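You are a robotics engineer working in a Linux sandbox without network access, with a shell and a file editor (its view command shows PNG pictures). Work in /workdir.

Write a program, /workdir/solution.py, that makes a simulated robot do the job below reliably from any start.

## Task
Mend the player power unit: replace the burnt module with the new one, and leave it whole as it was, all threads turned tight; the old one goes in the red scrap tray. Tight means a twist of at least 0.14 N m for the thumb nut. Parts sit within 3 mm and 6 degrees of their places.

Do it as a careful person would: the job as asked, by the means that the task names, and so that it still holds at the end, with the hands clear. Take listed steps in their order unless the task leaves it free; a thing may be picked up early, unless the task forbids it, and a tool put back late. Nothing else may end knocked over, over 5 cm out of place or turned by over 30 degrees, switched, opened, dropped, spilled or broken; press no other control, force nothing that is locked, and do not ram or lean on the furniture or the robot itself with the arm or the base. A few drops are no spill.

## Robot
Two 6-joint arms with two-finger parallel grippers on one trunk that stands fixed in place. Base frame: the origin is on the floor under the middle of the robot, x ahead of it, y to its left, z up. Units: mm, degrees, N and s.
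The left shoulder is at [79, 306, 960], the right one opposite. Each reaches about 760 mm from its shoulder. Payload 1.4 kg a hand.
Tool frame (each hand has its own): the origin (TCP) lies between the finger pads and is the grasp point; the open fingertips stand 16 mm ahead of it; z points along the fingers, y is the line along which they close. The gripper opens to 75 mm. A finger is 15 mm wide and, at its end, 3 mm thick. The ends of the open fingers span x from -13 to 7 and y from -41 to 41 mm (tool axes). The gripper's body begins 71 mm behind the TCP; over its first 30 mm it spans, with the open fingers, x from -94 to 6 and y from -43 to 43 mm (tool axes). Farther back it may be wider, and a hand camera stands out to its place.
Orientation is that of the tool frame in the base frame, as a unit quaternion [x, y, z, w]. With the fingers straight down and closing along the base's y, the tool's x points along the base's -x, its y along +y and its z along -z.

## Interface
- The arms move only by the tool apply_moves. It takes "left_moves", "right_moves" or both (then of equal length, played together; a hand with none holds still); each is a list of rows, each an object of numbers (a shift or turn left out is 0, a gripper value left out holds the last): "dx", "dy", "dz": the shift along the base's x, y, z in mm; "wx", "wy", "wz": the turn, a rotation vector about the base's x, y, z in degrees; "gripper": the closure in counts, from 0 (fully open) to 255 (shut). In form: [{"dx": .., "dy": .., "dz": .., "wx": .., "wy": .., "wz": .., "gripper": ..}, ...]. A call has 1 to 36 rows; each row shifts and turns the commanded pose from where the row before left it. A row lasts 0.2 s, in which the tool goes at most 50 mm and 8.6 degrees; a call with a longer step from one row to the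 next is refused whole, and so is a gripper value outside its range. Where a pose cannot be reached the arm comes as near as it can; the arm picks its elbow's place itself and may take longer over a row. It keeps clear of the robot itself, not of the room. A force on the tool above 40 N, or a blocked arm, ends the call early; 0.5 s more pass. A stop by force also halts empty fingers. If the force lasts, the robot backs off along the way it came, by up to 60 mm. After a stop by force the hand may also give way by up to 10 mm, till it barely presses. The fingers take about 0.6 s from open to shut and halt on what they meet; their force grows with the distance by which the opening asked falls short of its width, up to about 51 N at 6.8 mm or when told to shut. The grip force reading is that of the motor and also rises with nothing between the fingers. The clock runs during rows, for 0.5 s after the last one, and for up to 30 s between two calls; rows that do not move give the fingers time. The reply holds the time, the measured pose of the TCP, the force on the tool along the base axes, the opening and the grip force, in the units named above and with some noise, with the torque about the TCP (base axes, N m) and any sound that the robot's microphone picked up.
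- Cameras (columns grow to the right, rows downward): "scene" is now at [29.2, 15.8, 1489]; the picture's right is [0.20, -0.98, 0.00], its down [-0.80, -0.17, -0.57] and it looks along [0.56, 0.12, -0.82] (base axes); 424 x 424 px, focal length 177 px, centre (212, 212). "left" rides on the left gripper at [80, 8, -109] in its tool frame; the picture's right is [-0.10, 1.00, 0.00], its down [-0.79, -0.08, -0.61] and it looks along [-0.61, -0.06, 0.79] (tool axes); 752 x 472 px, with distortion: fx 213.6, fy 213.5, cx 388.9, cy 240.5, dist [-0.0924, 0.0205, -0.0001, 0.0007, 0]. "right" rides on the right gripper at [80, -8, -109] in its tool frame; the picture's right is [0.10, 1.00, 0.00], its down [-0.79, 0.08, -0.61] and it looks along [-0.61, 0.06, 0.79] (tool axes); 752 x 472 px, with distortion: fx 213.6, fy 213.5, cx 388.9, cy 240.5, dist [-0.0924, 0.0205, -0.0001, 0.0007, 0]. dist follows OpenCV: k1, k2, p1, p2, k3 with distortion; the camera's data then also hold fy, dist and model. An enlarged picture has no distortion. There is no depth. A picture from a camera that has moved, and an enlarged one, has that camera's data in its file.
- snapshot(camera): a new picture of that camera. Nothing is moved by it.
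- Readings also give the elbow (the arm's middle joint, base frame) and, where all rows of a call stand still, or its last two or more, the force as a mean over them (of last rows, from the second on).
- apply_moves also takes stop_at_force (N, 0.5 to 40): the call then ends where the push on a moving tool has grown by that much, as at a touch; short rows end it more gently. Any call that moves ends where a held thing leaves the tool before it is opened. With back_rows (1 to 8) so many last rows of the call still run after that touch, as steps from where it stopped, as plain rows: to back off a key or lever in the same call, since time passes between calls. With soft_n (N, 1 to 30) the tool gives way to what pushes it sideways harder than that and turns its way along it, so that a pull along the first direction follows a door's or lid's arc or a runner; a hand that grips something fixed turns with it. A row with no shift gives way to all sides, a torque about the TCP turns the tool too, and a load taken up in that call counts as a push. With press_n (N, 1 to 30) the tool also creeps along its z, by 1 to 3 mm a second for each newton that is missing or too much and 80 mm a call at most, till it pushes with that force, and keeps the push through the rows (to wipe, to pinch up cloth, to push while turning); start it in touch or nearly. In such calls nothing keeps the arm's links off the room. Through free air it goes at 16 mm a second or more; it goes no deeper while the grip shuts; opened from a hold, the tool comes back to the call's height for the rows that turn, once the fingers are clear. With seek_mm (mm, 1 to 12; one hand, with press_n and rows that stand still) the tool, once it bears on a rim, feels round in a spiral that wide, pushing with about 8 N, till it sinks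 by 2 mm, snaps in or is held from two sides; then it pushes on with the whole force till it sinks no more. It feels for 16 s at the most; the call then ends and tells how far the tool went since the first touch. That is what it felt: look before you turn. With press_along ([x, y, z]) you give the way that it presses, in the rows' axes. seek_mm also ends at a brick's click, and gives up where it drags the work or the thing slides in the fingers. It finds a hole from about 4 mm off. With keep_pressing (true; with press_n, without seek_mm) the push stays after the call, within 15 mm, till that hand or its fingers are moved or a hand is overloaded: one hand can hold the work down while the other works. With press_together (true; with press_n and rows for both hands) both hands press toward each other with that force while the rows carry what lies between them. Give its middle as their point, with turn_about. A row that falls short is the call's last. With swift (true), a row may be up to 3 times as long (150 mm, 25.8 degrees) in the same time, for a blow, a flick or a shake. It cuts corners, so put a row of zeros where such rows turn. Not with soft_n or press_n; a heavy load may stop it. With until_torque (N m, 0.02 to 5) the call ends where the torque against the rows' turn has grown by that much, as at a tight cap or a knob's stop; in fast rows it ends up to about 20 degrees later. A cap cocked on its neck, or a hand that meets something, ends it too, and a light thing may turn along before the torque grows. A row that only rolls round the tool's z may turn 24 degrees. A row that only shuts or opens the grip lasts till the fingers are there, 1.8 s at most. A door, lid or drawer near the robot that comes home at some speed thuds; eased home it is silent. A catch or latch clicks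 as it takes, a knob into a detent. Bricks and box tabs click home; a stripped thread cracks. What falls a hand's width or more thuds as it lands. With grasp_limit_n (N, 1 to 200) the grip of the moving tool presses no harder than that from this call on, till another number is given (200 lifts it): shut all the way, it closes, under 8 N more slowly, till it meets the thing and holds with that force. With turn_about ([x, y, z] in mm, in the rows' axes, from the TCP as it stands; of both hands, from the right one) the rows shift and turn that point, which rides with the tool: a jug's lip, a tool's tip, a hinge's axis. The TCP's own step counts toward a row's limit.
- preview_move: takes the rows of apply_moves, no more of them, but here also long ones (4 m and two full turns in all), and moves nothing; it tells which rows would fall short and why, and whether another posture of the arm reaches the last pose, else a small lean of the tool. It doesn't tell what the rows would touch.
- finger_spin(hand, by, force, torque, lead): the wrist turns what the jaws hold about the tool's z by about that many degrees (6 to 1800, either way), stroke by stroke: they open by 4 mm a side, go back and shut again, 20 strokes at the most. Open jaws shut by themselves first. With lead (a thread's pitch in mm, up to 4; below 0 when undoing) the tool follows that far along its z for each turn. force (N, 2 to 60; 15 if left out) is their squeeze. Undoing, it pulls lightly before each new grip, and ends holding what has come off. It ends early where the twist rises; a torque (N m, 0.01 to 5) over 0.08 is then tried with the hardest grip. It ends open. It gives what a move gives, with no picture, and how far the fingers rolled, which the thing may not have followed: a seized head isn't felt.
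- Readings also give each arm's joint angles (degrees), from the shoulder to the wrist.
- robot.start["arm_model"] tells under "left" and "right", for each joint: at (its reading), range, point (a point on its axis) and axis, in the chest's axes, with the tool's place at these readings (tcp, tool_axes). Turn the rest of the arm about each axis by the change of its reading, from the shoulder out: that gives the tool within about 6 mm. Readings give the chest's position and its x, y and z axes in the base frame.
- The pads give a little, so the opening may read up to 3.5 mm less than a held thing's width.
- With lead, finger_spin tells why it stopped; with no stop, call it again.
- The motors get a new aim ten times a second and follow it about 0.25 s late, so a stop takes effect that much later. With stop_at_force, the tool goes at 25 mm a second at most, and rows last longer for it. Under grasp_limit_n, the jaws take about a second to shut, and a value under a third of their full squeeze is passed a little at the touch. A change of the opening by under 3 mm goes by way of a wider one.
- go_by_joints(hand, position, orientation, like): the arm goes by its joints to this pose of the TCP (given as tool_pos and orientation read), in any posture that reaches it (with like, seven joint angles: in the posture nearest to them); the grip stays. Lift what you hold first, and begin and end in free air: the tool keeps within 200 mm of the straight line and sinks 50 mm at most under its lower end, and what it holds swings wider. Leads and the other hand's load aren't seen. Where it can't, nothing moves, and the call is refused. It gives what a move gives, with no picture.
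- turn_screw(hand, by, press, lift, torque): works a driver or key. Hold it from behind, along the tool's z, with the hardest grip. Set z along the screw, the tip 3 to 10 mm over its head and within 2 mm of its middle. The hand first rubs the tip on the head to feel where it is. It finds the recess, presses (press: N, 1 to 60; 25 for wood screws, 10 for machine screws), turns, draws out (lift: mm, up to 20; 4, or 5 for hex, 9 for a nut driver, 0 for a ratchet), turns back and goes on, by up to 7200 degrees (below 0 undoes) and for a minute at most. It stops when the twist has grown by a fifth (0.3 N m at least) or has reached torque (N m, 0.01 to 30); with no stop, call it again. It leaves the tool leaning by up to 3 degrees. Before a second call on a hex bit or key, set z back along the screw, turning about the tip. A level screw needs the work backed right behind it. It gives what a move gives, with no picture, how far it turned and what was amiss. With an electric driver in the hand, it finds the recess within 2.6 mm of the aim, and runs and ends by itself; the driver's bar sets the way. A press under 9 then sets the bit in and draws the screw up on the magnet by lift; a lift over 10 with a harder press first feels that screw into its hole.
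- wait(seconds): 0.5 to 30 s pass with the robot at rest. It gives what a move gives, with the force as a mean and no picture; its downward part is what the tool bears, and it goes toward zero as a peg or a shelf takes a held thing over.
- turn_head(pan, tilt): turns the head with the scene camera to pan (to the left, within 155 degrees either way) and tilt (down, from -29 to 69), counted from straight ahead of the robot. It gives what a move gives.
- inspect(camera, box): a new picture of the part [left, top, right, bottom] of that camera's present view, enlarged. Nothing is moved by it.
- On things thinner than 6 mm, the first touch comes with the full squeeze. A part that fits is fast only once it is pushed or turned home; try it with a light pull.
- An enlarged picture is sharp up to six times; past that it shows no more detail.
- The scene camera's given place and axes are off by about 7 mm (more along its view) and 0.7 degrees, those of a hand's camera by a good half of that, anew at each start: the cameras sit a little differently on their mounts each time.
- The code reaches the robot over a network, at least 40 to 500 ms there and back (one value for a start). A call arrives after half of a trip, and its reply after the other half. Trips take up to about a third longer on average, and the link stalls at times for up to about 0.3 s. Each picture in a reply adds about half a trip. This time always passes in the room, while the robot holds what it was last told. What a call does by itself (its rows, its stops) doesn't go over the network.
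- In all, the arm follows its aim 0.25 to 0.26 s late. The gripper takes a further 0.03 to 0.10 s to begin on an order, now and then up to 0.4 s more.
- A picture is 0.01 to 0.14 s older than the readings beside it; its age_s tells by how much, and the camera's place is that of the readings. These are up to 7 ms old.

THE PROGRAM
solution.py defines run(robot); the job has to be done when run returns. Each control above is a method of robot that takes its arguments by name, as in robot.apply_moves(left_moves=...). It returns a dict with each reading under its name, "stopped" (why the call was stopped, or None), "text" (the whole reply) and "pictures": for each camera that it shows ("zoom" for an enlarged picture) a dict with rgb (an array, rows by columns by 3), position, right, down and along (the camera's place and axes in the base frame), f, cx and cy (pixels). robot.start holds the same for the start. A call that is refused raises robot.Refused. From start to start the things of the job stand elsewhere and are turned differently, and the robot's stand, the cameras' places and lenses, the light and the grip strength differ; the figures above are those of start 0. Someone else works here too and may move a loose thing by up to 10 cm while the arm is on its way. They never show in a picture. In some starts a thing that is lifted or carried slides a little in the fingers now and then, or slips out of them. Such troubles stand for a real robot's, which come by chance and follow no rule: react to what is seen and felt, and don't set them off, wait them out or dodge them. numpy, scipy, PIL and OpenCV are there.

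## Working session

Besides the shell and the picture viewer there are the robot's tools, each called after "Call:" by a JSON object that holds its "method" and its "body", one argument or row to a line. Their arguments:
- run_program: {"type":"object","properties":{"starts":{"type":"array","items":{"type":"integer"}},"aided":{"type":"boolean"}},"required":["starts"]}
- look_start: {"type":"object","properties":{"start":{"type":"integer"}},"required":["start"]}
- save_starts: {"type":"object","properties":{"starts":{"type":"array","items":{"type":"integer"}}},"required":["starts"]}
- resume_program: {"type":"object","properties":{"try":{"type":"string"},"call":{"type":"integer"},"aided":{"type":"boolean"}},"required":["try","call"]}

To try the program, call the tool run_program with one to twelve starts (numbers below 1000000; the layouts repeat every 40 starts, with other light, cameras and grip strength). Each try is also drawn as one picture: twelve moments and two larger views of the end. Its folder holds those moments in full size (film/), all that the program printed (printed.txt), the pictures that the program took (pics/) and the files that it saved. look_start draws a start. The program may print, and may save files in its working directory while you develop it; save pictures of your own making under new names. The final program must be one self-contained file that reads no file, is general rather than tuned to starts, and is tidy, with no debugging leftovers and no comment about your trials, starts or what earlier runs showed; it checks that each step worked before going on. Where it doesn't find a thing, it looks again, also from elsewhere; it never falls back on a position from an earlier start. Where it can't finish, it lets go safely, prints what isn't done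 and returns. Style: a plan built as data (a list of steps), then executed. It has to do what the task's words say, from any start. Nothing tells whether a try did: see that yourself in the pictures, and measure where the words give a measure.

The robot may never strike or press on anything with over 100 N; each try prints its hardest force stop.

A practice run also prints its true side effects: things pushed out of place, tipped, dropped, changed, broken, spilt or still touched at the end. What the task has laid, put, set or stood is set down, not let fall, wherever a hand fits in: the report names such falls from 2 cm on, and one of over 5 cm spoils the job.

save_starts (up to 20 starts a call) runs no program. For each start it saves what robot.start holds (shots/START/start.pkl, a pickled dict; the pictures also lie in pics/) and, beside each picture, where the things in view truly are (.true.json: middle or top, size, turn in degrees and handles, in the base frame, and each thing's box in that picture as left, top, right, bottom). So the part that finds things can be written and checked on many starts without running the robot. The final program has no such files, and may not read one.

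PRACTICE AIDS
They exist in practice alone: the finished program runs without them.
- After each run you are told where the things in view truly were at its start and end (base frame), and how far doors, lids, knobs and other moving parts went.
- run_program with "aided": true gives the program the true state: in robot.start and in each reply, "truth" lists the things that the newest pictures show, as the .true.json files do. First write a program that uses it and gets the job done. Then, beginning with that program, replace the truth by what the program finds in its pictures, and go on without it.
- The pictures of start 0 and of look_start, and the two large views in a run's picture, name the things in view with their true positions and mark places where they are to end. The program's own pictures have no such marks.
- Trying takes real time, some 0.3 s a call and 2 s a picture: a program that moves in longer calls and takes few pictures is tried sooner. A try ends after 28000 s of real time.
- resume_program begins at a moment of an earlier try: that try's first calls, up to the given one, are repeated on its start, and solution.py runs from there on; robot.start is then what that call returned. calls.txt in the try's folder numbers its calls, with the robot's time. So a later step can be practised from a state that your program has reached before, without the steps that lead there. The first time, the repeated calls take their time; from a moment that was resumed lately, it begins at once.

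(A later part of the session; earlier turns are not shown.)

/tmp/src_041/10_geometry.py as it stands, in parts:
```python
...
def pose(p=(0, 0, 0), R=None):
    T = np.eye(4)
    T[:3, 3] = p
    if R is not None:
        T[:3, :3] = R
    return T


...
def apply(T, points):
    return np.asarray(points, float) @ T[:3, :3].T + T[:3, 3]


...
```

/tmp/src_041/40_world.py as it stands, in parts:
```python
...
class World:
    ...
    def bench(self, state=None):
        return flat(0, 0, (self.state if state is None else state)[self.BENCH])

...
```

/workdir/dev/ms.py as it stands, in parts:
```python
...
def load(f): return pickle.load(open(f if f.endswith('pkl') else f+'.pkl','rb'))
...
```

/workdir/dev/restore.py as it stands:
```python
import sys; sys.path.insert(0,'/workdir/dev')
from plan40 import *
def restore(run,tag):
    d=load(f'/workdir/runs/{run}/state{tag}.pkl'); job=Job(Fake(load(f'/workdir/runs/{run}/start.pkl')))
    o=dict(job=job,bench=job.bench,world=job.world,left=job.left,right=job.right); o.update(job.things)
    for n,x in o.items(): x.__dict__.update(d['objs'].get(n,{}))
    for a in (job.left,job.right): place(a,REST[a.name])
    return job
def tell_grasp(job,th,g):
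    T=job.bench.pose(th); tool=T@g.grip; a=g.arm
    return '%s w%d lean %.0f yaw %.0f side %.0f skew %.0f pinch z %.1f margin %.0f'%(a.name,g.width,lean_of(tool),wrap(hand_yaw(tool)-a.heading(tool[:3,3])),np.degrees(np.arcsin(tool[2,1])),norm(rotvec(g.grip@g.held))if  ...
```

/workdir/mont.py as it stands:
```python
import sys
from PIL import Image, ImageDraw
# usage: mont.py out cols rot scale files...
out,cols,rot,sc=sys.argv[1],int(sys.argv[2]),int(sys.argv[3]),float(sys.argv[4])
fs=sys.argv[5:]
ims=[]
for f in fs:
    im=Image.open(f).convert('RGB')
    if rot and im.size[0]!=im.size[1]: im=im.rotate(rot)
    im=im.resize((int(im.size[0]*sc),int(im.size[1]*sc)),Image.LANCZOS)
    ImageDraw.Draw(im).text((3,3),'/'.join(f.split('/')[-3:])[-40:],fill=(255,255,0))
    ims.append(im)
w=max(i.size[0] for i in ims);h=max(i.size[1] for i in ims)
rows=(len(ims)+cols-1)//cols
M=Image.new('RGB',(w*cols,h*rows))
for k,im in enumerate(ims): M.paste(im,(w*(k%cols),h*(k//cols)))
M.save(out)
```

View /workdir/v.png

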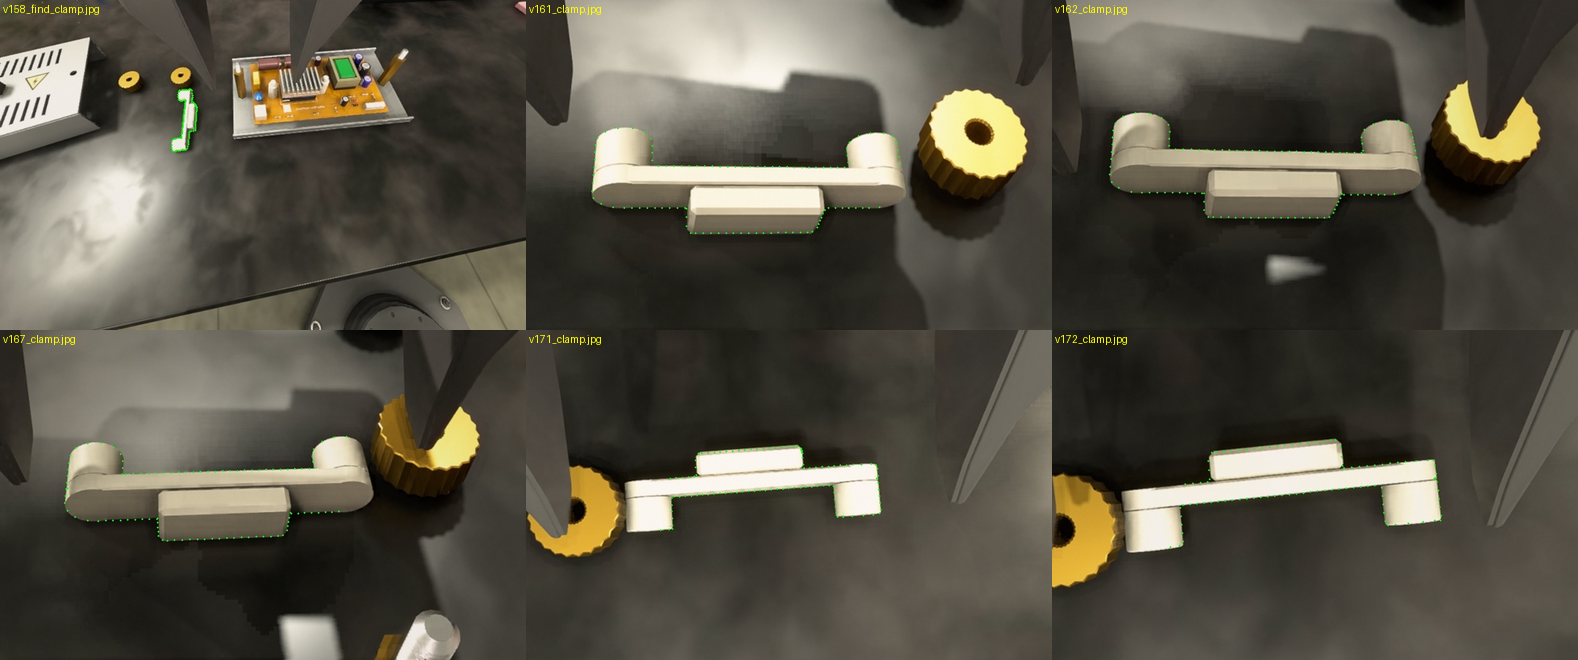

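```bash
cd /workdir/dev; python3 - <<'E'
from restore import *
for tag in (4,8,10,'_fail'):
    job=restore('041_start11',tag); print(tag,'bench %.1f'%job.world.bench()[2,3],job.world.state[:6],job.world.state[12:18],{n:(t.on,apply(job.bench.pose(t),t.middle).round(0).tolist()) for n,t in job.things.items() if t.on and ('nut' in n or n in('clamp','case'))})
for f in ('v158_find_clamp','v168_find_clamp','v178_find_clamp'):
    d=load(f'/workdir/runs/041_start11/{f}.pkl'); print(f,[(t['name'],t['centre']) for t in d['truth'] if 'nut' in t['name'] or 'clamp' in t['name'] or 'case' in t['name']], {n:p[:3,3].round(0) for n,(o,p) in d['known'].items() if 'nut' in n})
E
cd ../runs/041_start11; sed -n '/===== 10/,$p' log.txt | sed -n '/^1632/,/^1740/p' | cut -c1-170
```

```text
4 bench 748.3 [ 1.07  0.36  0.4   1.66 -0.51  1.1 ] [-6.58 -0.56  2.59 -0.14  0.02  0.13] {'left nut': ('bench', [463.0, 366.0, 755.0]), 'right nut': ('bench', [464.0, 424.0, 755.0]), 'case': ('unit', [435.0, 225.0, 779.0]), 'clamp': ('unit', [430.0, 245.0, 787.0])}
8 bench 748.6 [ 1.18  0.63 -0.52  2.13 -0.6   0.85] [-6.52 -0.43  2.54 -0.08  0.02  0.21] {'left nut': ('bench', [463.0, 366.0, 755.0]), 'right nut': ('bench', [464.0, 424.0, 755.0]), 'case': ('unit', [435.0, 225.0, 779.0]), 'clamp': ('bench', [528.0, 388.0, 758.0])}
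10 bench 748.4 [ 1.18  0.77 -0.46  2.1  -0.57  0.71] [-6.46 -0.44  2.52 -0.09 -0.    0.23] {'left nut': ('bench', [463.0, 366.0, 755.0]), 'right nut': ('bench', [464.0, 424.0, 755.0]), 'case': ('unit', [435.0, 224.0, 779.0]), 'clamp': ('bench', [528.0, 388.0, 758.0])}
_fail bench 749.0 [ 2.53  0.84 -0.71  1.87 -0.54  0.66] [-6.56 -0.45  2.41 -0.11  0.03  0.24] {'left nut': ('bench', [463.0, 366.0, 756.0]), 'right nut': ('bench', [464.0, 424.0, 756.0]), 'case': ('unit', [435.0, 224.0, 780.0]), 'clamp': ('bench', [320.0, 297.0, 755.0])}
v158_find_clamp [('power unit case', [440.0, 217.0, 780.0]), ('heat sink clamp', [427.0, 353.0, 755.0]), ('thumb nut', [474.0, 359.0, 757.0]), ('thumb nut', [478.0, 415.0, 757.0])] {'left nut': array([463., 366.,  -0.]), 'right nut': array([464., 424.,  -1.])}
v168_find_clamp [('power unit case', [440.0, 217.0, 780.0]), ('heat sink clamp', [435.0, 354.0, 755.0]), ('thumb nut', [478.0, 359.0, 757.0]), ('thumb nut', [478.0, 415.0, 757.0])] {'left nut': array([463., 366.,  -0.]), 'right nut': array([464., 424.,  -1.])}
v178_find_clamp [('power unit case', [440.0, 217.0, 780.0]), ('heat sink clamp', [435.0, 354.0, 755.0]), ('thumb nut', [479.0, 359.0, 757.0]), ('thumb nut', [478.0, 415.0, 757.0])] {'left nut': array([463., 366.,  -0.]), 'right nut': array([464., 424.,  -1.])}
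1632.2 #612 l grip<shut_on U [-148.7  -13.3   22.7] F [-0.1, 0.2, 1.7] op 62.0   
1633.5 #613 l shift<pick U [-148.9  -12.1   38.5] F [-0.4, 0.3, -0.4] op 62.0   
1633.5 #614 v208_clamp l sc 0.88 n 90 d [-0.4 -0.3  0.2] [-0.6 -0.4 -0.4] 0.4s
1633.5 #615 v209_clamp l sc 0.88 n 90 d [-0.1  0.1  0.1] [-0.   0.1  0.1] 0.3s
1659.0 #616 l travel<set_down U [ -69.1 -119.    30. ] F [0.4, 0.5, 1.1] op 62.0   
1659.0 #617 v210_clamp l sc 0.94 n 89 d [ 0.1 -0.   0.4] [-0.4  0.1  0.1] 0.6s
1661.8 #618 l set_down<lay_down U [ -69.3 -112.8   20. ] F [-1.3, 0.5, 4.8] op 62.0   
1663.2 #619 l sink<set_down U [ -69.8 -107.3   19.4] F [-4.9, 0.0, 14.2] op 62.0   
1664.6 #620 l push<set_down U [ -69.8 -106.8   19.7] F [-2.1, -0.8, 6.3] op 62.0 lead -1.0  
1666.4 #621 l grip<let_go U [ -69.2 -106.1   20.3] F [0.1, -0.4, 0.0] op 74.9 lead -1.3  
1668.2 #622 l shift<let_go U [ -70.4 -108.4   53.7] F [0.9, -0.5, -0.8] op 74.9   
1668.2 #623 v211_clamp l sc 0.79 n 107 d [ 1.3  7.8 -8.4] [-1.2  0.   0.4] 4.3s
1676.1 #624 l travel<stand_back U [-196.6 -200.9  224.4] F [0.4, -0.4, -0.1] op 74.9   
1679.8 #625 l travel<close_in U [ -70.7 -103.9   53.1] F [0.6, 0.0, -0.4] op 74.9   
1679.8 #626 v212_clamp l sc 1.00 n 111 d [-0.9  2.1 -5.2] [ 0.1 -0.1  0.2] 3.3s
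1685.2 #627 l settle<close_in U [ -71.7 -108.8   26.5] F [-0.6, 1.0, 0.2] op 74.9   
1686.2 #628 l settle<close_in U [ -69.4 -110.2   27.5] F [0.1, 0.2, -1.6] op 74.9   
1686.2 #629 v213_clamp l sc 0.96 n 111 d [-0.4  0.7  0.7] [-0.7  0.3  0.5] 2.5s
1690.7 #630 l settle<close_in U [ -67.6 -109.4   17.4] F [1.2, 0.4, 1.0] op 74.9   
1691.8 #631 l settle<close_in U [ -68.5 -109.9   16.8] F [-0.2, -0.1, -0.2] op 74.9   
1693.5 #632 l grip<shut_on U [ -68.4 -108.8   17. ] F [-0.6, 0.2, 0.4] op 62.3   
1694.9 #633 l shift<pick U [ -68.2 -109.    33.1] F [-0.4, 0.7, -1.2] op 62.3   
1694.9 #634 v214_clamp l sc 0.99 n 93 d [ 0.  -1.4  1.2] [-0.8  0.  -0.4] 0.1s
1694.9 #635 v215_clamp l sc 0.98 n 92 d [ 0.  -0.2  0.2] [-0.1 -0.1 -0.1] 0.2s
1713.5 #636 l travel<set_down U [ -68.5 -117.1   28.2] F [-0.6, 0.7, -0.3] op 62.3   
1713.5 #637 v216_clamp l sc 0.98 n 92 d [-0.   0.2  0.1] [ 0.  -0.2 -0.2] 0.1s
1715.6 #638 l set_down<lay_down U [ -68.1 -116.6   16.4] F [0.4, -0.6, 3.1] op 62.3   
1716.9 #639 l sink<set_down U [ -68.1 -116.4   16. ] F [-1.2, 0.1, 9.5] op 62.3   
1718.4 #640 l push<set_down U [ -67.9 -116.7   16.5] F [1.4, -0.6, 5.6] op 62.3 lead -0.5  
1720.0 #641 l grip<let_go U [ -67.8 -116.6   16.9] F [0.1, 0.1, -0.3] op 75.1 lead -1.0  
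1721.7 #642 l shift<let_go U [ -68.  -117.9   51.8] F [0.9, -0.4, -0.9] op 75.1   
1721.7 #643 v217_clamp l sc 1.00 n 111 d [ 0.3  6.7 -4.3] [-0.8 -0.2  0.1] 1.1s
1726.5 #644 l travel<stand_back U [-197.  -199.1  226.4] F [0.0, 0.3, -0.6] op 75.1   
1730.1 #645 l travel<close_in U [ -71.7 -114.2   43. ] F [0.9, 0.5, -0.6] op 75.1   
1730.1 #646 v218_clamp l sc 1.00 n 111 d [-0.1  0.3 -0.4] [-0.4  0.1  0.2] 0.8s
1733.0 #647 l settle<close_in U [ -67.7 -115.2   25.4] F [0.2, 0.6, 0.2] op 75.1   
1733.0 #648 v219_clamp l sc 1.00 n 111 d [-0.3  0.1 -0.2] [-0.4  0.4  0.5] 0.7s
1735.6 #649 l settle<close_in U [ -66.8 -115.    12.6] F [-0.6, 1.4, 0.2] op 75.1   
1737.3 #650 l grip<shut_on U [ -66.5 -116.    12.5] F [0.6, 0.3, 0.8] op 62.0   
1738.6 #651 l shift<pick U [ -66.8 -114.8   28.2] F [-0.8, 0.4, 0.3] op 62.0   
1738.6 #652 v220_clamp l sc 0.99 n 93 d [ 0.  -1.2  0.1] [-0.3  0.3 -0.5] 0.1s
1738.6 #653 v221_clamp l sc 0.98 n 93 d [ 0.  -0.1  0.1] [-0.1 -0.1 -0.1] 0.1s
1755.0 #654 l travel<set_down U [ -68.7 -115.4   30.9] F [-0.7, -0.3, 0.4] op 62.0   
1755.0 #655 v222_clamp l sc 0.97 n 93 d [ 0.1 -0.1 -0. ] [0. 0. 0.] 0.2s
1757.2 #656 l set_down<lay_down U [ -66.9 -117.9   15.8] F [-1.1, 0.1, 0.3] op 62.0   
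1758.4 #657 l sink<set_down U [ -67.5 -117.8   12.3] F [-0.3, -1.0, 4.0] op 62.0   
1759.9 #658 l push<set_down U [ -68.5 -118.2   12.5] F [-0.8, -0.2, -0.3] op 62.0 lead -0.5  
1761.0 #659 l grip<let_go U [ -68.2 -118.6   12.8] F [-0.6, 0.6, 0.4] op 75.0 lead -0.7  
1762.8 #660 l shift<let_go U [ -70.8 -117.3   51. ] F [0.1, 0.2, -0.5] op 75.0   
1762.8 #661 v223_clamp l sc 1.00 n 111 d [ 0.5  2.3 -0.8] [-0.6 -0.2  0. ] 1.1s
1767.3 #662 l travel<stand_back U [-197.3 -201.5  219.8] F [-0.9, -0.2, -1.7] op 75.0   
1770.8 #663 l travel<close_in U [ -70.7 -115.2   50.1] F [-0.1, 0.4, 0.8] op 75.0   
1770.8 #664 v224_clamp l sc 0.99 n 111 d [ 0.1  0.3 -0.3] [-0.2  0.   0.1] 1.0s
1774.0 #665 l settle<close_in U [ -70.7 -118.6   21.8] F [0.0, 0.4, -0.3] op 75.0   
1774.0 #666 v225_clamp l sc 1.00 n 111 d [-1.9 -0.3 -0.5] [-0.5  0.1  0.4] 0.8s
1776.8 #667 l settle<close_in U [ -68.2 -119.    10.9] F [0.8, 0.3, 0.4] op 75.0   
1778.7 #668 l grip<shut_on U [ -67.2 -118.9   11.1] F [0.0, -0.2, 0.6] op 61.9   
1779.9 #669 l shift<pick U [ -66.2 -118.6   27.8] F [-0.2, 1.0, -0.1] op 61.9   
1779.9 #670 v226_clamp l sc 0.99 n 92 d [ 0.  -0.6  0.5] [-1.4 -0.3  0.1] 0.1s
1779.9 #671 v227_clamp l sc 0.96 n 92 d [ 0.1 -0.1  0.1] [-0.1 -0.1 -0.1] 0.1s
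1795.3 #672 l travel<set_down U [ -67.4 -116.3   28.3] F [-0.4, 0.5, 0.0] op 61.9   
1795.3 #673 v228_clamp l sc 0.97 n 92 d [-0.  0.  0.] [-0.  -0.1 -0.1] 0.2s
1797.4 #674 l set_down<lay_down U [ -69.  -116.3   15.3] F [-0.6, 0.8, 0.4] op 61.9   
1798.7 #675 l sink<set_down U [ -69.1 -117.3   10.5] F [0.3, 0.2, 4.1] op 61.9   
1800.2 #676 l sink<set_down U [ -68.7 -117.1   10.1] F [-0.7, 0.5, 9.4] op 61.9   
1801.7 #677 l push<set_down U [ -68.  -117.2   11. ] F [1.2, 0.2, 2.6] op 61.9 lead -0.5  
1803.1 #678 l grip<let_go U [ -68.6 -117.7   10.2] F [0.0, 0.4, 0.6] op 75.0 lead -1.4  
1804.8 #679 l shift<let_go U [ -68.1 -117.4   47. ] F [0.5, -0.4, -0.4] op 75.0   
1804.8 #680 v229_clamp l sc 1.00 n 111 d [ 0.6  2.2 -0.8] [-0.6  0.1  0.1] 0.7s
!!!!! fit clamp: the clamp does not come into a good grip
1807.9 #681 l withdraw<recover U [ -67.8 -117.6   80.5] F [-0.8, 0.2, 0.4] op 75.0   
1811.0 #682 l travel<stand_back U [-202.1 -197.3  225.4] F [0.4, -0.4, 0.3] op 75.0   
1814.2 #683 l travel<close_in U [ -65.7 -116.3   45.6] F [-0.3, -1.1, 0.3] op 75.0   
1814.2 #684 v230_clamp l sc 1.00 n 111 d [-0.2 -0.2 -0.6] [-0.3 -0.2 -0.1] 0.7s
1816.8 #685 l settle<close_in U [ -68.9 -119.8   21.9] F [-0.4, 0.2, 0.9] op 75.0   
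1817.9 #686 l settle<close_in U [ -67.8 -117.5   22.9] F [0.5, 0.2, 0.7] op 75.0   
1817.9 #687 v231_clamp l sc 1.00 n 111 d [ 0.1 -0.   0.1] [-0.4  0.5  0.5] 0.9s
1820.8 #688 l settle<close_in U [ -68.5 -116.7   10.6] F [-0.2, -0.2, -0.3] op 75.0   
1822.6 #689 l grip<shut_on U [ -68.4 -116.9   10.3] F [0.0, -0.6, 1.8] op 62.0   
1823.9 #690 l shift<pick U [ -68.2 -116.5   27.7] F [0.4, -0.6, -0.8] op 62.0   
1823.9 #691 v232_clamp l sc 0.99 n 93 d [ 0.1 -0.9  0.5] [-1.2 -0.1 -0.1] 0.2s
1823.9 #692 v233_clamp l sc 0.98 n 92 d [ 0.  -0.1  0.2] [-0.1 -0.1 -0.1] 0.2s
1846.5 #693 l travel<set_down U [ -68.  -115.    27.3] F [-0.1, 0.1, -0.8] op 62.0   
1846.5 #694 v234_clamp l sc 0.98 n 93 d [-0.1 -0.  -0.2] [ 0.1 -0.1 -0.1] 0.1s
1848.5 #695 l set_down<lay_down U [ -68.7 -117.5   15. ] F [0.4, -0.6, 1.1] op 62.0   
1849.8 #696 l sink<set_down U [ -69.4 -118.4   10.1] F [0.0, 0.2, 4.0] op 62.0   
1851.3 #697 l sink<set_down U [ -68.6 -118.3    9.5] F [-0.6, 0.5, 10.3] op 62.0   
1852.8 #698 l push<set_down U [ -69.3 -118.    10.3] F [1.4, -0.3, 1.8] op 62.0 lead -0.5  
1854.3 #699 l grip<let_go U [ -68.4 -118.1   10.2] F [-0.3, -0.2, 0.7] op 75.2 lead -1.3  
1856.0 #700 l shift<let_go U [ -69.9 -119.    46.9] F [-0.1, 1.1, -0.5] op 75.2   
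1856.0 #701 v235_clamp l sc 1.00 n 111 d [ 0.4  0.9 -0.1] [-0.5  0.1  0.1] 0.8s
1860.6 #702 l travel<stand_back U [-197.6 -198.8  225.9] F [-0.4, -1.4, -1.5] op 75.2   
1864.0 #703 l travel<close_in U [ -70.3 -117.9   41.8] F [0.4, 0.0, 0.7] op 75.2   
1864.0 #704 v236_clamp l sc 1.00 n 111 d [-0.2  0.2 -0.3] [-0.3  0.   0.1] 1.0s
1867.2 #705 l settle<close_in U [ -70.8 -118.3   22.5] F [1.0, 0.3, 0.8] op 75.2   
1867.2 #706 v237_clamp l sc 1.00 n 111 d [-1.  -0.1 -0.1] [-0.4  0.1  0.4] 0.8s
1870.0 #707 l settle<close_in U [ -68.4 -119.8   11.8] F [-0.7, 0.0, -1.1] op 75.2   
1871.3 #708 l settle<close_in U [ -68.7 -116.1   10.6] F [-1.9, 0.3, -0.1] op 75.2   
1872.4 #709 l settle<close_in U [ -69.3 -117.5   11.3] F [-0.5, -0.8, -0.3] op 75.2   
1874.2 #710 l grip<shut_on U [ -69.  -117.9   10.7] F [-0.5, -0.7, -0.2] op 62.0   
1875.5 #711 l shift<pick U [ -68.1 -117.    26.8] F [1.4, 0.2, -0.2] op 62.0   
1875.5 #712 v238_clamp l sc 0.99 n 94 d [ 0.4 -0.9  0.2] [-0.4  0.4  0. ] 0.1s
1875.5 #713 v239_clamp l sc 0.99 n 94 d [-0.3 -0.2  0.1] [-0.1 -0.5 -0.4] 0.2s
1894.3 #714 l travel<set_down U [ -68.6 -115.9   28.8] F [-0.8, 1.1, 0.2] op 62.0   
1894.3 #715 v240_clamp l sc 0.97 n 94 d [0.3 0.4 0.4] [-0.1  0.1  0.2] 0.1s
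1896.5 #716 l set_down<lay_down U [ -68.6 -116.    16.7] F [0.0, -0.6, 0.1] op 62.0   
1897.8 #717 l sink<set_down U [ -68.1 -116.7   10.5] F [-0.9, 0.7, 3.1] op 62.0   
1899.0 #718 l sink<set_down U [ -68.6 -116.7    9.7] F [-0.5, -0.4, 9.6] op 62.0   
1900.4 #719 l push<set_down U [ -68.7 -116.5   10.8] F [0.7, -0.6, 2.1] op 62.0 lead -0.5  
1901.7 #720 l grip<let_go U [ -68.8 -117.2   10.3] F [-0.4, 0.2, -0.5] op 75.1 lead -1.6  
1903.3 #721 l shift<let_go U [ -68.8 -118.1   45.2] F [-0.7, -0.9, -0.1] op 75.1   
1903.3 #722 v241_clamp l sc 1.00 n 111 d [-0.2  0.6 -0.4] [-0.5 -0.1  0.1] 0.7s
1907.8 #723 l travel<stand_back U [-200.8 -198.5  224.4] F [-0.2, -0.2, -1.2] op 75.1   
1911.5 #724 l travel<close_in U [ -68.2 -115.4   45.2] F [0.7, -0.2, -0.5] op 75.1   
1911.5 #725 v242_clamp l sc 1.00 n 111 d [-0.5 -0.3  0. ] [-0.2 -0.1 -0.1] 0.7s
1914.2 #726 l settle<close_in U [ -68.8 -118.1   23.6] F [0.9, -0.3, 0.6] op 75.1   
1914.2 #727 v243_clamp l sc 1.00 n 111 d [ 0.2 -0.2 -0.3] [-0.4  0.4  0.3] 0.8s
1916.9 #728 l settle<close_in U [ -68.5 -116.9   11. ] F [-0.2, 0.2, -0.4] op 75.1   
1918.8 #729 l grip<shut_on U [ -68.5 -117.2   10.5] F [-0.7, 0.4, 0.2] op 62.1   
1920.1 #730 l shift<pick U [ -68.4 -117.2   26.4] F [0.1, 0.9, -0.8] op 62.1   
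1920.1 #731 v244_clamp l sc 0.99 n 94 d [ 0.  -0.8 -0.1] [-0.3 -0.2 -0.1] 0.2s
1920.1 #732 v245_clamp l sc 0.98 n 94 d [-0.1 -0.1  0.1] [-0.  -0.1 -0.1] 0.2s
1937.1 #733 l travel<set_down U [ -69.3 -115.9   29.1] F [0.2, 0.9, 0.4] op 62.1   
1937.1 #734 v246_clamp l sc 0.98 n 94 d [-0.  -0.   0.1] [-0.1 -0.2  0. ] 0.2s
1939.4 #735 l set_down<lay_down U [ -68.3 -116.9   15.8] F [0.1, -0.1, 0.2] op 62.1   
1940.7 #736 l sink<set_down U [ -67.5 -116.9   10.4] F [-0.7, 1.3, 4.8] op 62.1   
1942.2 #737 l sink<set_down U [ -68.8 -116.8    9.4] F [-2.0, 0.8, 11.5] op 62.1   
1943.8 #738 l push<set_down U [ -68.9 -116.5   10.1] F [-0.4, 0.0, 2.2] op 62.1 lead -0.5  
1945.1 #739 l grip<let_go U [ -68.9 -117.2    8.5] F [0.0, -0.4, 0.7] op 75.0 lead -1.2  
1946.8 #740 l shift<let_go U [ -67.9 -117.9   45.5] F [0.6, 0.7, -0.7] op 75.0   
1946.8 #741 v247_clamp l sc 1.00 n 111 d [-0.1  1.3  0.1] [-1.  -0.1  0. ] 0.7s
1951.2 #742 l travel<stand_back U [-198.8 -199.5  220.8] F [0.2, -0.4, 0.4] op 75.0   
1954.6 #743 l travel<close_in U [ -71.  -113.1   45.7] F [-0.4, -0.2, 1.5] op 75.0   
1954.6 #744 v248_clamp l sc 1.00 n 111 d [ 0.2 -0.1 -0. ] [-0.2  0.2  0.3] 0.7s
1957.3 #745 l settle<close_in U [ -68.4 -117.3   24.5] F [-0.3, -0.7, 0.2] op 75.0   
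1957.3 #746 v249_clamp l sc 0.98 n 111 d [-1.2 -0.4 -0.3] [-0.5  0.   0.3] 0.7s
1959.9 #747 l settle<close_in U [ -68.2 -117.8    9.9] F [0.2, 0.4, 0.1] op 75.0   
1961.6 #748 l grip<shut_on U [ -68.4 -117.4    9.6] F [1.6, -0.7, 2.4] op 62.1   
1962.9 #749 l shift<pick U [ -67.7 -118.    25.3] F [0.6, 0.3, 0.3] op 62.1   
1962.9 #750 v250_clamp l sc 0.99 n 92 d [-0.  -0.6  0.7] [-0.6 -0.1 -0.3] 0.2s
1962.9 #751 v251_clamp l sc 0.97 n 92 d [ 0.  -0.1  0.2] [-0.1 -0.1 -0.1] 0.1s
1979.2 #752 l travel<set_down U [ -69.  -115.9   28.2] F [0.4, 0.1, -1.0] op 62.1   
1979.2 #753 v252_clamp l sc 0.97 n 92 d [-0.1  0.3 -0.1] [-0.1 -0.2 -0.2] 0.1s
1981.5 #754 l set_down<lay_down U [ -67.6 -116.7   15.1] F [-1.0, -0.6, 0.7] op 62.1   
1982.8 #755 l sink<set_down U [ -67.9 -118.2    9.5] F [-1.0, -0.2, 2.4] op 62.1   
1984.2 #756 l sink<set_down U [ -68.2 -118.     8.6] F [-1.2, 0.2, 10.0] op 62.1   
1985.7 #757 l push<set_down U [ -68.7 -118.     9.4] F [0.5, -0.6, 1.1] op 62.1 lead -0.5  
1987.0 #758 l grip<let_go U [ -68.7 -118.     9.4] F [-0.1, 0.0, 0.3] op 75.2 lead -1.3  
1988.7 #759 l shift<let_go U [ -69.5 -118.6   44.6] F [0.1, 0.1, -0.3] op 75.2   
1988.7 #760 v253_clamp l sc 1.00 n 111 d [ 0.6  0.7 -0.1] [-0.5  0.  -0. ] 0.8s
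!!!!! fit clamp: the clamp does not come into a good grip
```

```bash
cd /workdir/runs/041_start7; sed -n '/===== 13/,$p' log.txt | grep -E "grip<|!!!|off left|find_|v[0-9]+_leftnut" | cut -c1-165 | head -64
```

```text
!!!!! screw_on left nut: the left nut lies where neither hand can get at it
1556.2 #679 v244_find_leftnut l ['0.84 [541. 324. 761.] y4 t26'] 3.6s
1556.2 #680 v245_find_leftnut l ['0.85 [542. 322. 754.] y2 t180'] 2.5s
1556.2 #681 v246_leftnut l sc 0.95 n 94 d [-0.2 -0.2 -0.9] [ 0.5 -0.4 -0.2] 2.0s
1556.2 #681 v247_leftnut l sc 0.91 n 66 d [-0.5  0.7  1.8] [0.3 0.1 0.4] 1.6s
      off left nut on_seat [-25.99  22.28 -37.44] tilt 179.3 [([77.0, 1.0, 59.0], 0, 179.0)]
1586.7 #684 v248_leftnut l sc 0.95 n 76 d [-1.8  2.8  1.7] [ 0.6 -0.2  1.3] 1.9s
1586.7 #684 v249_leftnut l sc 0.92 n 48 d [-2.2 -2.7 -0.2] [ 0.3  0.6 -0.8] 1.6s
1591.7 #686 v250_leftnut l sc 0.96 n 75 d [-0.5  0.4 -0. ] [-0.1  0.2 -0.7] 0.8s
1591.7 #686 v251_leftnut l sc 0.98 n 47 d [-0.6 -0.4  0.6] [0.3 0.4 0.3] 0.8s
1597.4 #689 l grip<shut_on U [-102.7   22.9   12.9] F [-0.3, 0.5, -0.4] op 21.1   
1598.5 #691 v252_leftnut l sc 0.75 n 60 d [-0.1 -1.5  0.2] [ 1.6 -0.6  0.1] 0.2s
1598.5 #691 v253_leftnut l sc 0.74 n 38 d [-0.4  1.5 -1.2] [-1.7 -0.6  0.1] 0.4s
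1598.5 #692 v254_leftnut l sc 0.78 n 59 d [-0.   0.   0.6] [ 0.4 -0.4  0. ] 0.2s
1598.5 #692 v255_leftnut l sc 0.71 n 38 d [-0.3 -0.3 -1.5] [-1.5 -0.9  0. ] 0.2s
1633.8 #694 v256_leftnut l sc 0.71 n 75 d [ 0.3  0.7 -1.3] [-2.8  0.3  0. ] 0.2s
1633.8 #694 v257_leftnut l sc 0.81 n 47 d [ 0.2 -1.   1.1] [-0.1  1.  -0.1] 0.2s
!!!!! screw_on left nut: the left nut has moved in the fingers
1636.3 #696 v258_leftnut l sc 0.82 n 51 d [ 0.1 -0.1  1. ] [-1.6  0.9 -0.2] 0.5s
1636.3 #696 v259_leftnut l sc 0.75 n 76 d [ 0.2 -0.2 -1. ] [ 0.2 -0.1  0.1] 0.5s
1641.6 #698 v260_leftnut l sc 0.83 n 47 d [-0.3  0.1 -1.6] [-2.3 -1.   0.1] 0.2s
1641.6 #698 v261_leftnut l sc 0.88 n 80 d [-0.3 -0.4  0.8] [ 0.2 -1.5 -0. ] 0.2s
!!!!! screw_on left nut: the left nut has moved in the fingers
1643.9 #700 v262_leftnut l sc 0.95 n 79 d [ 0.1  0.7 -0.1] [-0.4 -1.7  0.2] 0.3s
1643.9 #700 v263_leftnut l sc 0.89 n 46 d [-0.1 -1.2 -0.5] [-2.5  0.3 -0.2] 0.3s
1677.4 #702 v264_leftnut l sc 0.96 n 80 d [ 0.6 -0.2 -0.1] [-0.9 -1.   0.1] 0.4s
1677.4 #702 v265_leftnut l sc 0.92 n 52 d [ 0.2 -0.1 -0.5] [-1.1  1.  -0.1] 0.2s
1683.2 #706 l grip<let_go U [-107.1 -121.2   15.7] F [-0.2, -0.4, 0.8] op 35.7 lead -2.3  
1684.7 #708 v266_leftnut l sc 0.98 n 94 d [ -2.   -2.1 -10.9] [ 0.8 -3.7 -0.1] 2.5s
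1684.7 #708 v267_leftnut l sc 0.92 n 66 d [-2.7  2.3 11.2] [-1.3  0.3  0.1] 2.1s
1696.6 #711 v268_leftnut l sc 0.96 n 100 d [-0.   6.2 -8.4] [-1.1  1.   0.6] 2.8s
1696.6 #711 v269_leftnut l sc 0.66 n 71 d [ 0.2 -5.7  8.5] [-0.7 -1.  -0.4] 2.1s
1703.3 #713 v270_leftnut l sc 0.95 n 99 d [-0.9  0.5 -0.9] [ 0.3 -0.2  0.2] 1.5s
1703.3 #713 v271_leftnut l sc 0.65 n 71 d [-1. -0.  1.] [ 0.4  0.2 -0.1] 1.2s
1709.2 #715 l grip<shut_on U [-113.8 -114.4   10.6] F [0.0, 0.1, 0.3] op 21.6   
1710.3 #717 v272_leftnut l sc 0.46 n 83 d [-0.4  1.   5.5] [-4.  -0.5 -0. ] 0.4s
1710.3 #717 v273_leftnut l sc 0.35 n 52 d [0.1 0.7 2.1] [-0.4  0.4  0. ] 0.2s
1710.3 #718 v274_leftnut l sc 0.95 n 80 d [ 1.4 -0.7  1.2] [ 1.5 -9.4  0.3] 0.6s
1710.3 #718 v275_leftnut l sc 0.65 n 86 d [-0.4 -0.9  1.2] [-12.2   7.8  -0. ] 0.9s
1710.3 #719 v276_leftnut l sc 0.95 n 80 d [ 0.   0.2 -0.1] [-0.4 -0.2  0.1] 0.2s
1710.3 #719 v277_leftnut l sc 0.68 n 56 d [ 0.2  0.3 -1. ] [-7.1 -0.3 -1. ] 0.2s
1745.5 #721 v278_leftnut l sc 0.85 n 75 d [-0.7 -0.3 -1. ] [0.  2.1 0. ] 0.3s
1745.5 #721 v279_leftnut l sc 0.53 n 51 d [-0.8  0.3  4.1] [ 1.6 -0.6  0.2] 0.3s
1752.4 #726 l grip<let_go U [-110.3 -119.3   12.4] F [-0.2, -0.3, 0.0] op 35.6 lead -2.2  
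1753.9 #728 v280_leftnut l sc 0.96 n 98 d [1.9 0.5 2.7] [-1.6  2.9  0.1] 0.9s
1753.9 #728 v281_leftnut l sc 0.68 n 69 d [ 2.8 -1.2 -2.6] [-0.9 -2.5 -0.2] 1.0s
1763.5 #731 v282_leftnut l sc 0.97 n 100 d [ 1.1 -0.9 -2.4] [ 0.1  0.2 -0.3] 0.9s
1763.5 #731 v283_leftnut l sc 0.70 n 71 d [1.2 0.6 2.4] [-0.  -0.2  0.2] 1.0s
1767.1 #733 v284_leftnut l sc 0.97 n 100 d [ 0.3  0.  -0.7] [-0.   0.  -0.3] 0.7s
1767.1 #733 v285_leftnut l sc 0.73 n 71 d [ 0.4 -0.4  0.8] [-0.3 -0.1 -0.3] 1.0s
1772.5 #736 l grip<shut_on U [-110.2 -123.2   11.4] F [-0.8, -0.9, -0.4] op 21.9   
1773.6 #738 v286_leftnut l sc 0.55 n 80 d [0.1 0.2 2.9] [-1.5  0.4 -0. ] 0.3s
1773.6 #738 v287_leftnut l sc 0.40 n 55 d [-0.4  0.6  4.4] [-1.3 -1.  -0. ] 0.4s
1773.6 #739 v288_leftnut l sc 0.92 n 84 d [-1.8 -2.5 -0.5] [0.3 9.5 0.9] 1.3s
1773.6 #739 v289_leftnut l sc 0.69 n 88 d [ 0.7 -2.7  4.2] [-10.2  -9.4   0. ] 1.4s
1773.6 #740 v290_leftnut l sc 1.00 n 84 d [-0. -0. -0.] [-0.2  0.2  0.1] 0.1s
1773.6 #740 v291_leftnut l sc 0.67 n 57 d [-0.  -0.  -0.5] [-3.9  0.   0.5] 0.3s
1810.2 #742 v292_leftnut l sc 0.96 n 78 d [ 0.5 -1.5  0.1] [ 0.8 -2.   0.1] 0.2s
1810.2 #742 v293_leftnut l sc 0.62 n 53 d [ 0.1  0.6 -0.3] [-4.6  0.2  0.7] 0.4s
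1817.0 #747 l grip<let_go U [-108.6 -122.7   12.8] F [-0.2, 0.3, 0.5] op 35.6 lead -1.8  
1818.5 #749 v294_leftnut l sc 0.97 n 98 d [-0.1  1.9  2.3] [-1.3 -1.5  0. ] 1.0s
1818.5 #749 v295_leftnut l sc 0.67 n 69 d [-0.6 -2.6 -2.2] [-0.4  1.4  0. ] 1.1s
1828.0 #752 v296_leftnut l sc 0.95 n 101 d [-0.4 -0.6 -2.4] [ 0.3 -0.4  0. ] 1.0s
1828.0 #752 v297_leftnut l sc 0.67 n 70 d [-0.4 -0.1  2.6] [-0.2  0.2  0. ] 0.9s
```

```bash
cd /workdir/runs/041_start7; sed -n '/===== 12/,$p' log.txt | grep -E "grip<(shut|let)|!!!|off (left|right) nut (on_seat|feel_in)|DROPPED|=====" | cut -c1-150 | head -48; python3 ../../mont.py ../../v.png 4 0 0.55 v245_find_leftnut.jpg v250_leftnut.jpg v252_leftnut.jpg v253_leftnut.jpg v257_leftnut.jpg v264_leftnut.jpg v266_leftnut.jpg v268_leftnut.jpg v274_leftnut.jpg v278_leftnut.jpg v282_leftnut.jpg v292_leftnut.jpg; ls | grep find_leftnut.jpg
```

```text
===== 12 ('screw_on', 'right nut') 1175.9 #505 00:15:25 cpu 450
1190.7 #511 l grip<shut_on U [-159.3    3.     8.6] F [-1.3, -0.5, 0.0] op 20.7   
   DROPPED right nut [([-55.0, 19.0, 59.0], 0, -117.0)]
!!!!! screw_on right nut: the left arm DROP TEST row 7 of 14
      off right nut on_seat [-133.55   17.38   -2.93] tilt 0.7 [([-55.0, 19.0, 59.0], 0, -117.0)]
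1259.8 #533 l grip<shut_on U [-54.5  17.5  59.5] F [-0.2, 0.2, -0.1] op 20.6   
      off right nut feel_in [-0.53  0.52  5.06] tilt 0.3 [([78.0, 0.0, 64.0], 0, -134.0)]
!!!!! screw_on right nut: the left arm stopped in row 10 (left hand): the held thing left the tool; the commanded pose is now the measured one
!!!!! screw_on right nut: the left arm stopped in row 10 (left hand): the held thing left the tool; the commanded pose is now the measured one
!!!!! screw_on right nut: the left arm stopped in row 10 (left hand): the held thing left the tool; the commanded pose is now the measured one
!!!!! screw_on right nut: the power unit does not show where it stood
===== 13 ('screw_on', 'left nut') 1519.0 #676 00:25:31 cpu 537
!!!!! screw_on left nut: the left nut lies where neither hand can get at it
      off left nut on_seat [-25.99  22.28 -37.44] tilt 179.3 [([77.0, 1.0, 59.0], 0, 179.0)]
1597.4 #689 l grip<shut_on U [-102.7   22.9   12.9] F [-0.3, 0.5, -0.4] op 21.1   
!!!!! screw_on left nut: the left nut has moved in the fingers
!!!!! screw_on left nut: the left nut has moved in the fingers
1683.2 #706 l grip<let_go U [-107.1 -121.2   15.7] F [-0.2, -0.4, 0.8] op 35.7 lead -2.3  
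1709.2 #715 l grip<shut_on U [-113.8 -114.4   10.6] F [0.0, 0.1, 0.3] op 21.6   
1752.4 #726 l grip<let_go U [-110.3 -119.3   12.4] F [-0.2, -0.3, 0.0] op 35.6 lead -2.2  
1772.5 #736 l grip<shut_on U [-110.2 -123.2   11.4] F [-0.8, -0.9, -0.4] op 21.9   
1817.0 #747 l grip<let_go U [-108.6 -122.7   12.8] F [-0.2, 0.3, 0.5] op 35.6 lead -1.8  
1840.4 #760 l grip<shut_on U [-108.7 -123.6   10.7] F [0.6, -0.1, 0.9] op 21.0   
1854.0 #769 l grip<let_go U [-144.2  -59.8   16. ] F [0.0, -0.2, 0.6] op 35.8 lead -2.7  
1877.0 #777 l grip<shut_on U [-150.4  -54.7   10.2] F [0.3, 0.2, 1.5] op 20.0   
!!!!! screw_on left nut: the left nut does not come into a good grip
      off left nut feel_in [-1.45  0.03  4.07] tilt 0.4 [([78.0, 0.0, 59.0], 0, 179.0)]
!!!!! screw_on left nut: the left arm stopped in row 9 (left hand): the held thing left the tool; the commanded pose is now the measured one
!!!!! screw_on left nut: the left arm stopped in row 8 (left hand): the held thing left the tool; the commanded pose is now the measured one
!!!!! screw_on left nut: the left arm stopped in row 9 (left hand): the held thing left the tool; the commanded pose is now the measured one
!!!!! screw_on left nut: the left arm stopped in row 9 (left hand): the held thing left the tool; the commanded pose is now the measured one
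!!!!! screw_on left nut: the left arm stopped in row 9 (left hand): the held thing left the tool; the commanded pose is now the measured one
!!!!! screw_on left nut: the left arm stopped in row 9 (left hand): the held thing left the tool; the commanded pose is now the measured one
!!!!! screw_on left nut: the left arm stopped in row 10 (left hand): the held thing left the tool; the commanded pose is now the measured one
!!!!! screw_on left nut: the left arm stopped in row 8 (left hand): the held thing left the tool; the commanded pose is now the measured one
v027_find_leftnut.jpg
v028_find_leftnut.jpg
v029_find_leftnut.jpg
v030_find_leftnut.jpg
v031_find_leftnut.jpg
v244_find_leftnut.jpg
v245_find_leftnut.jpg
```

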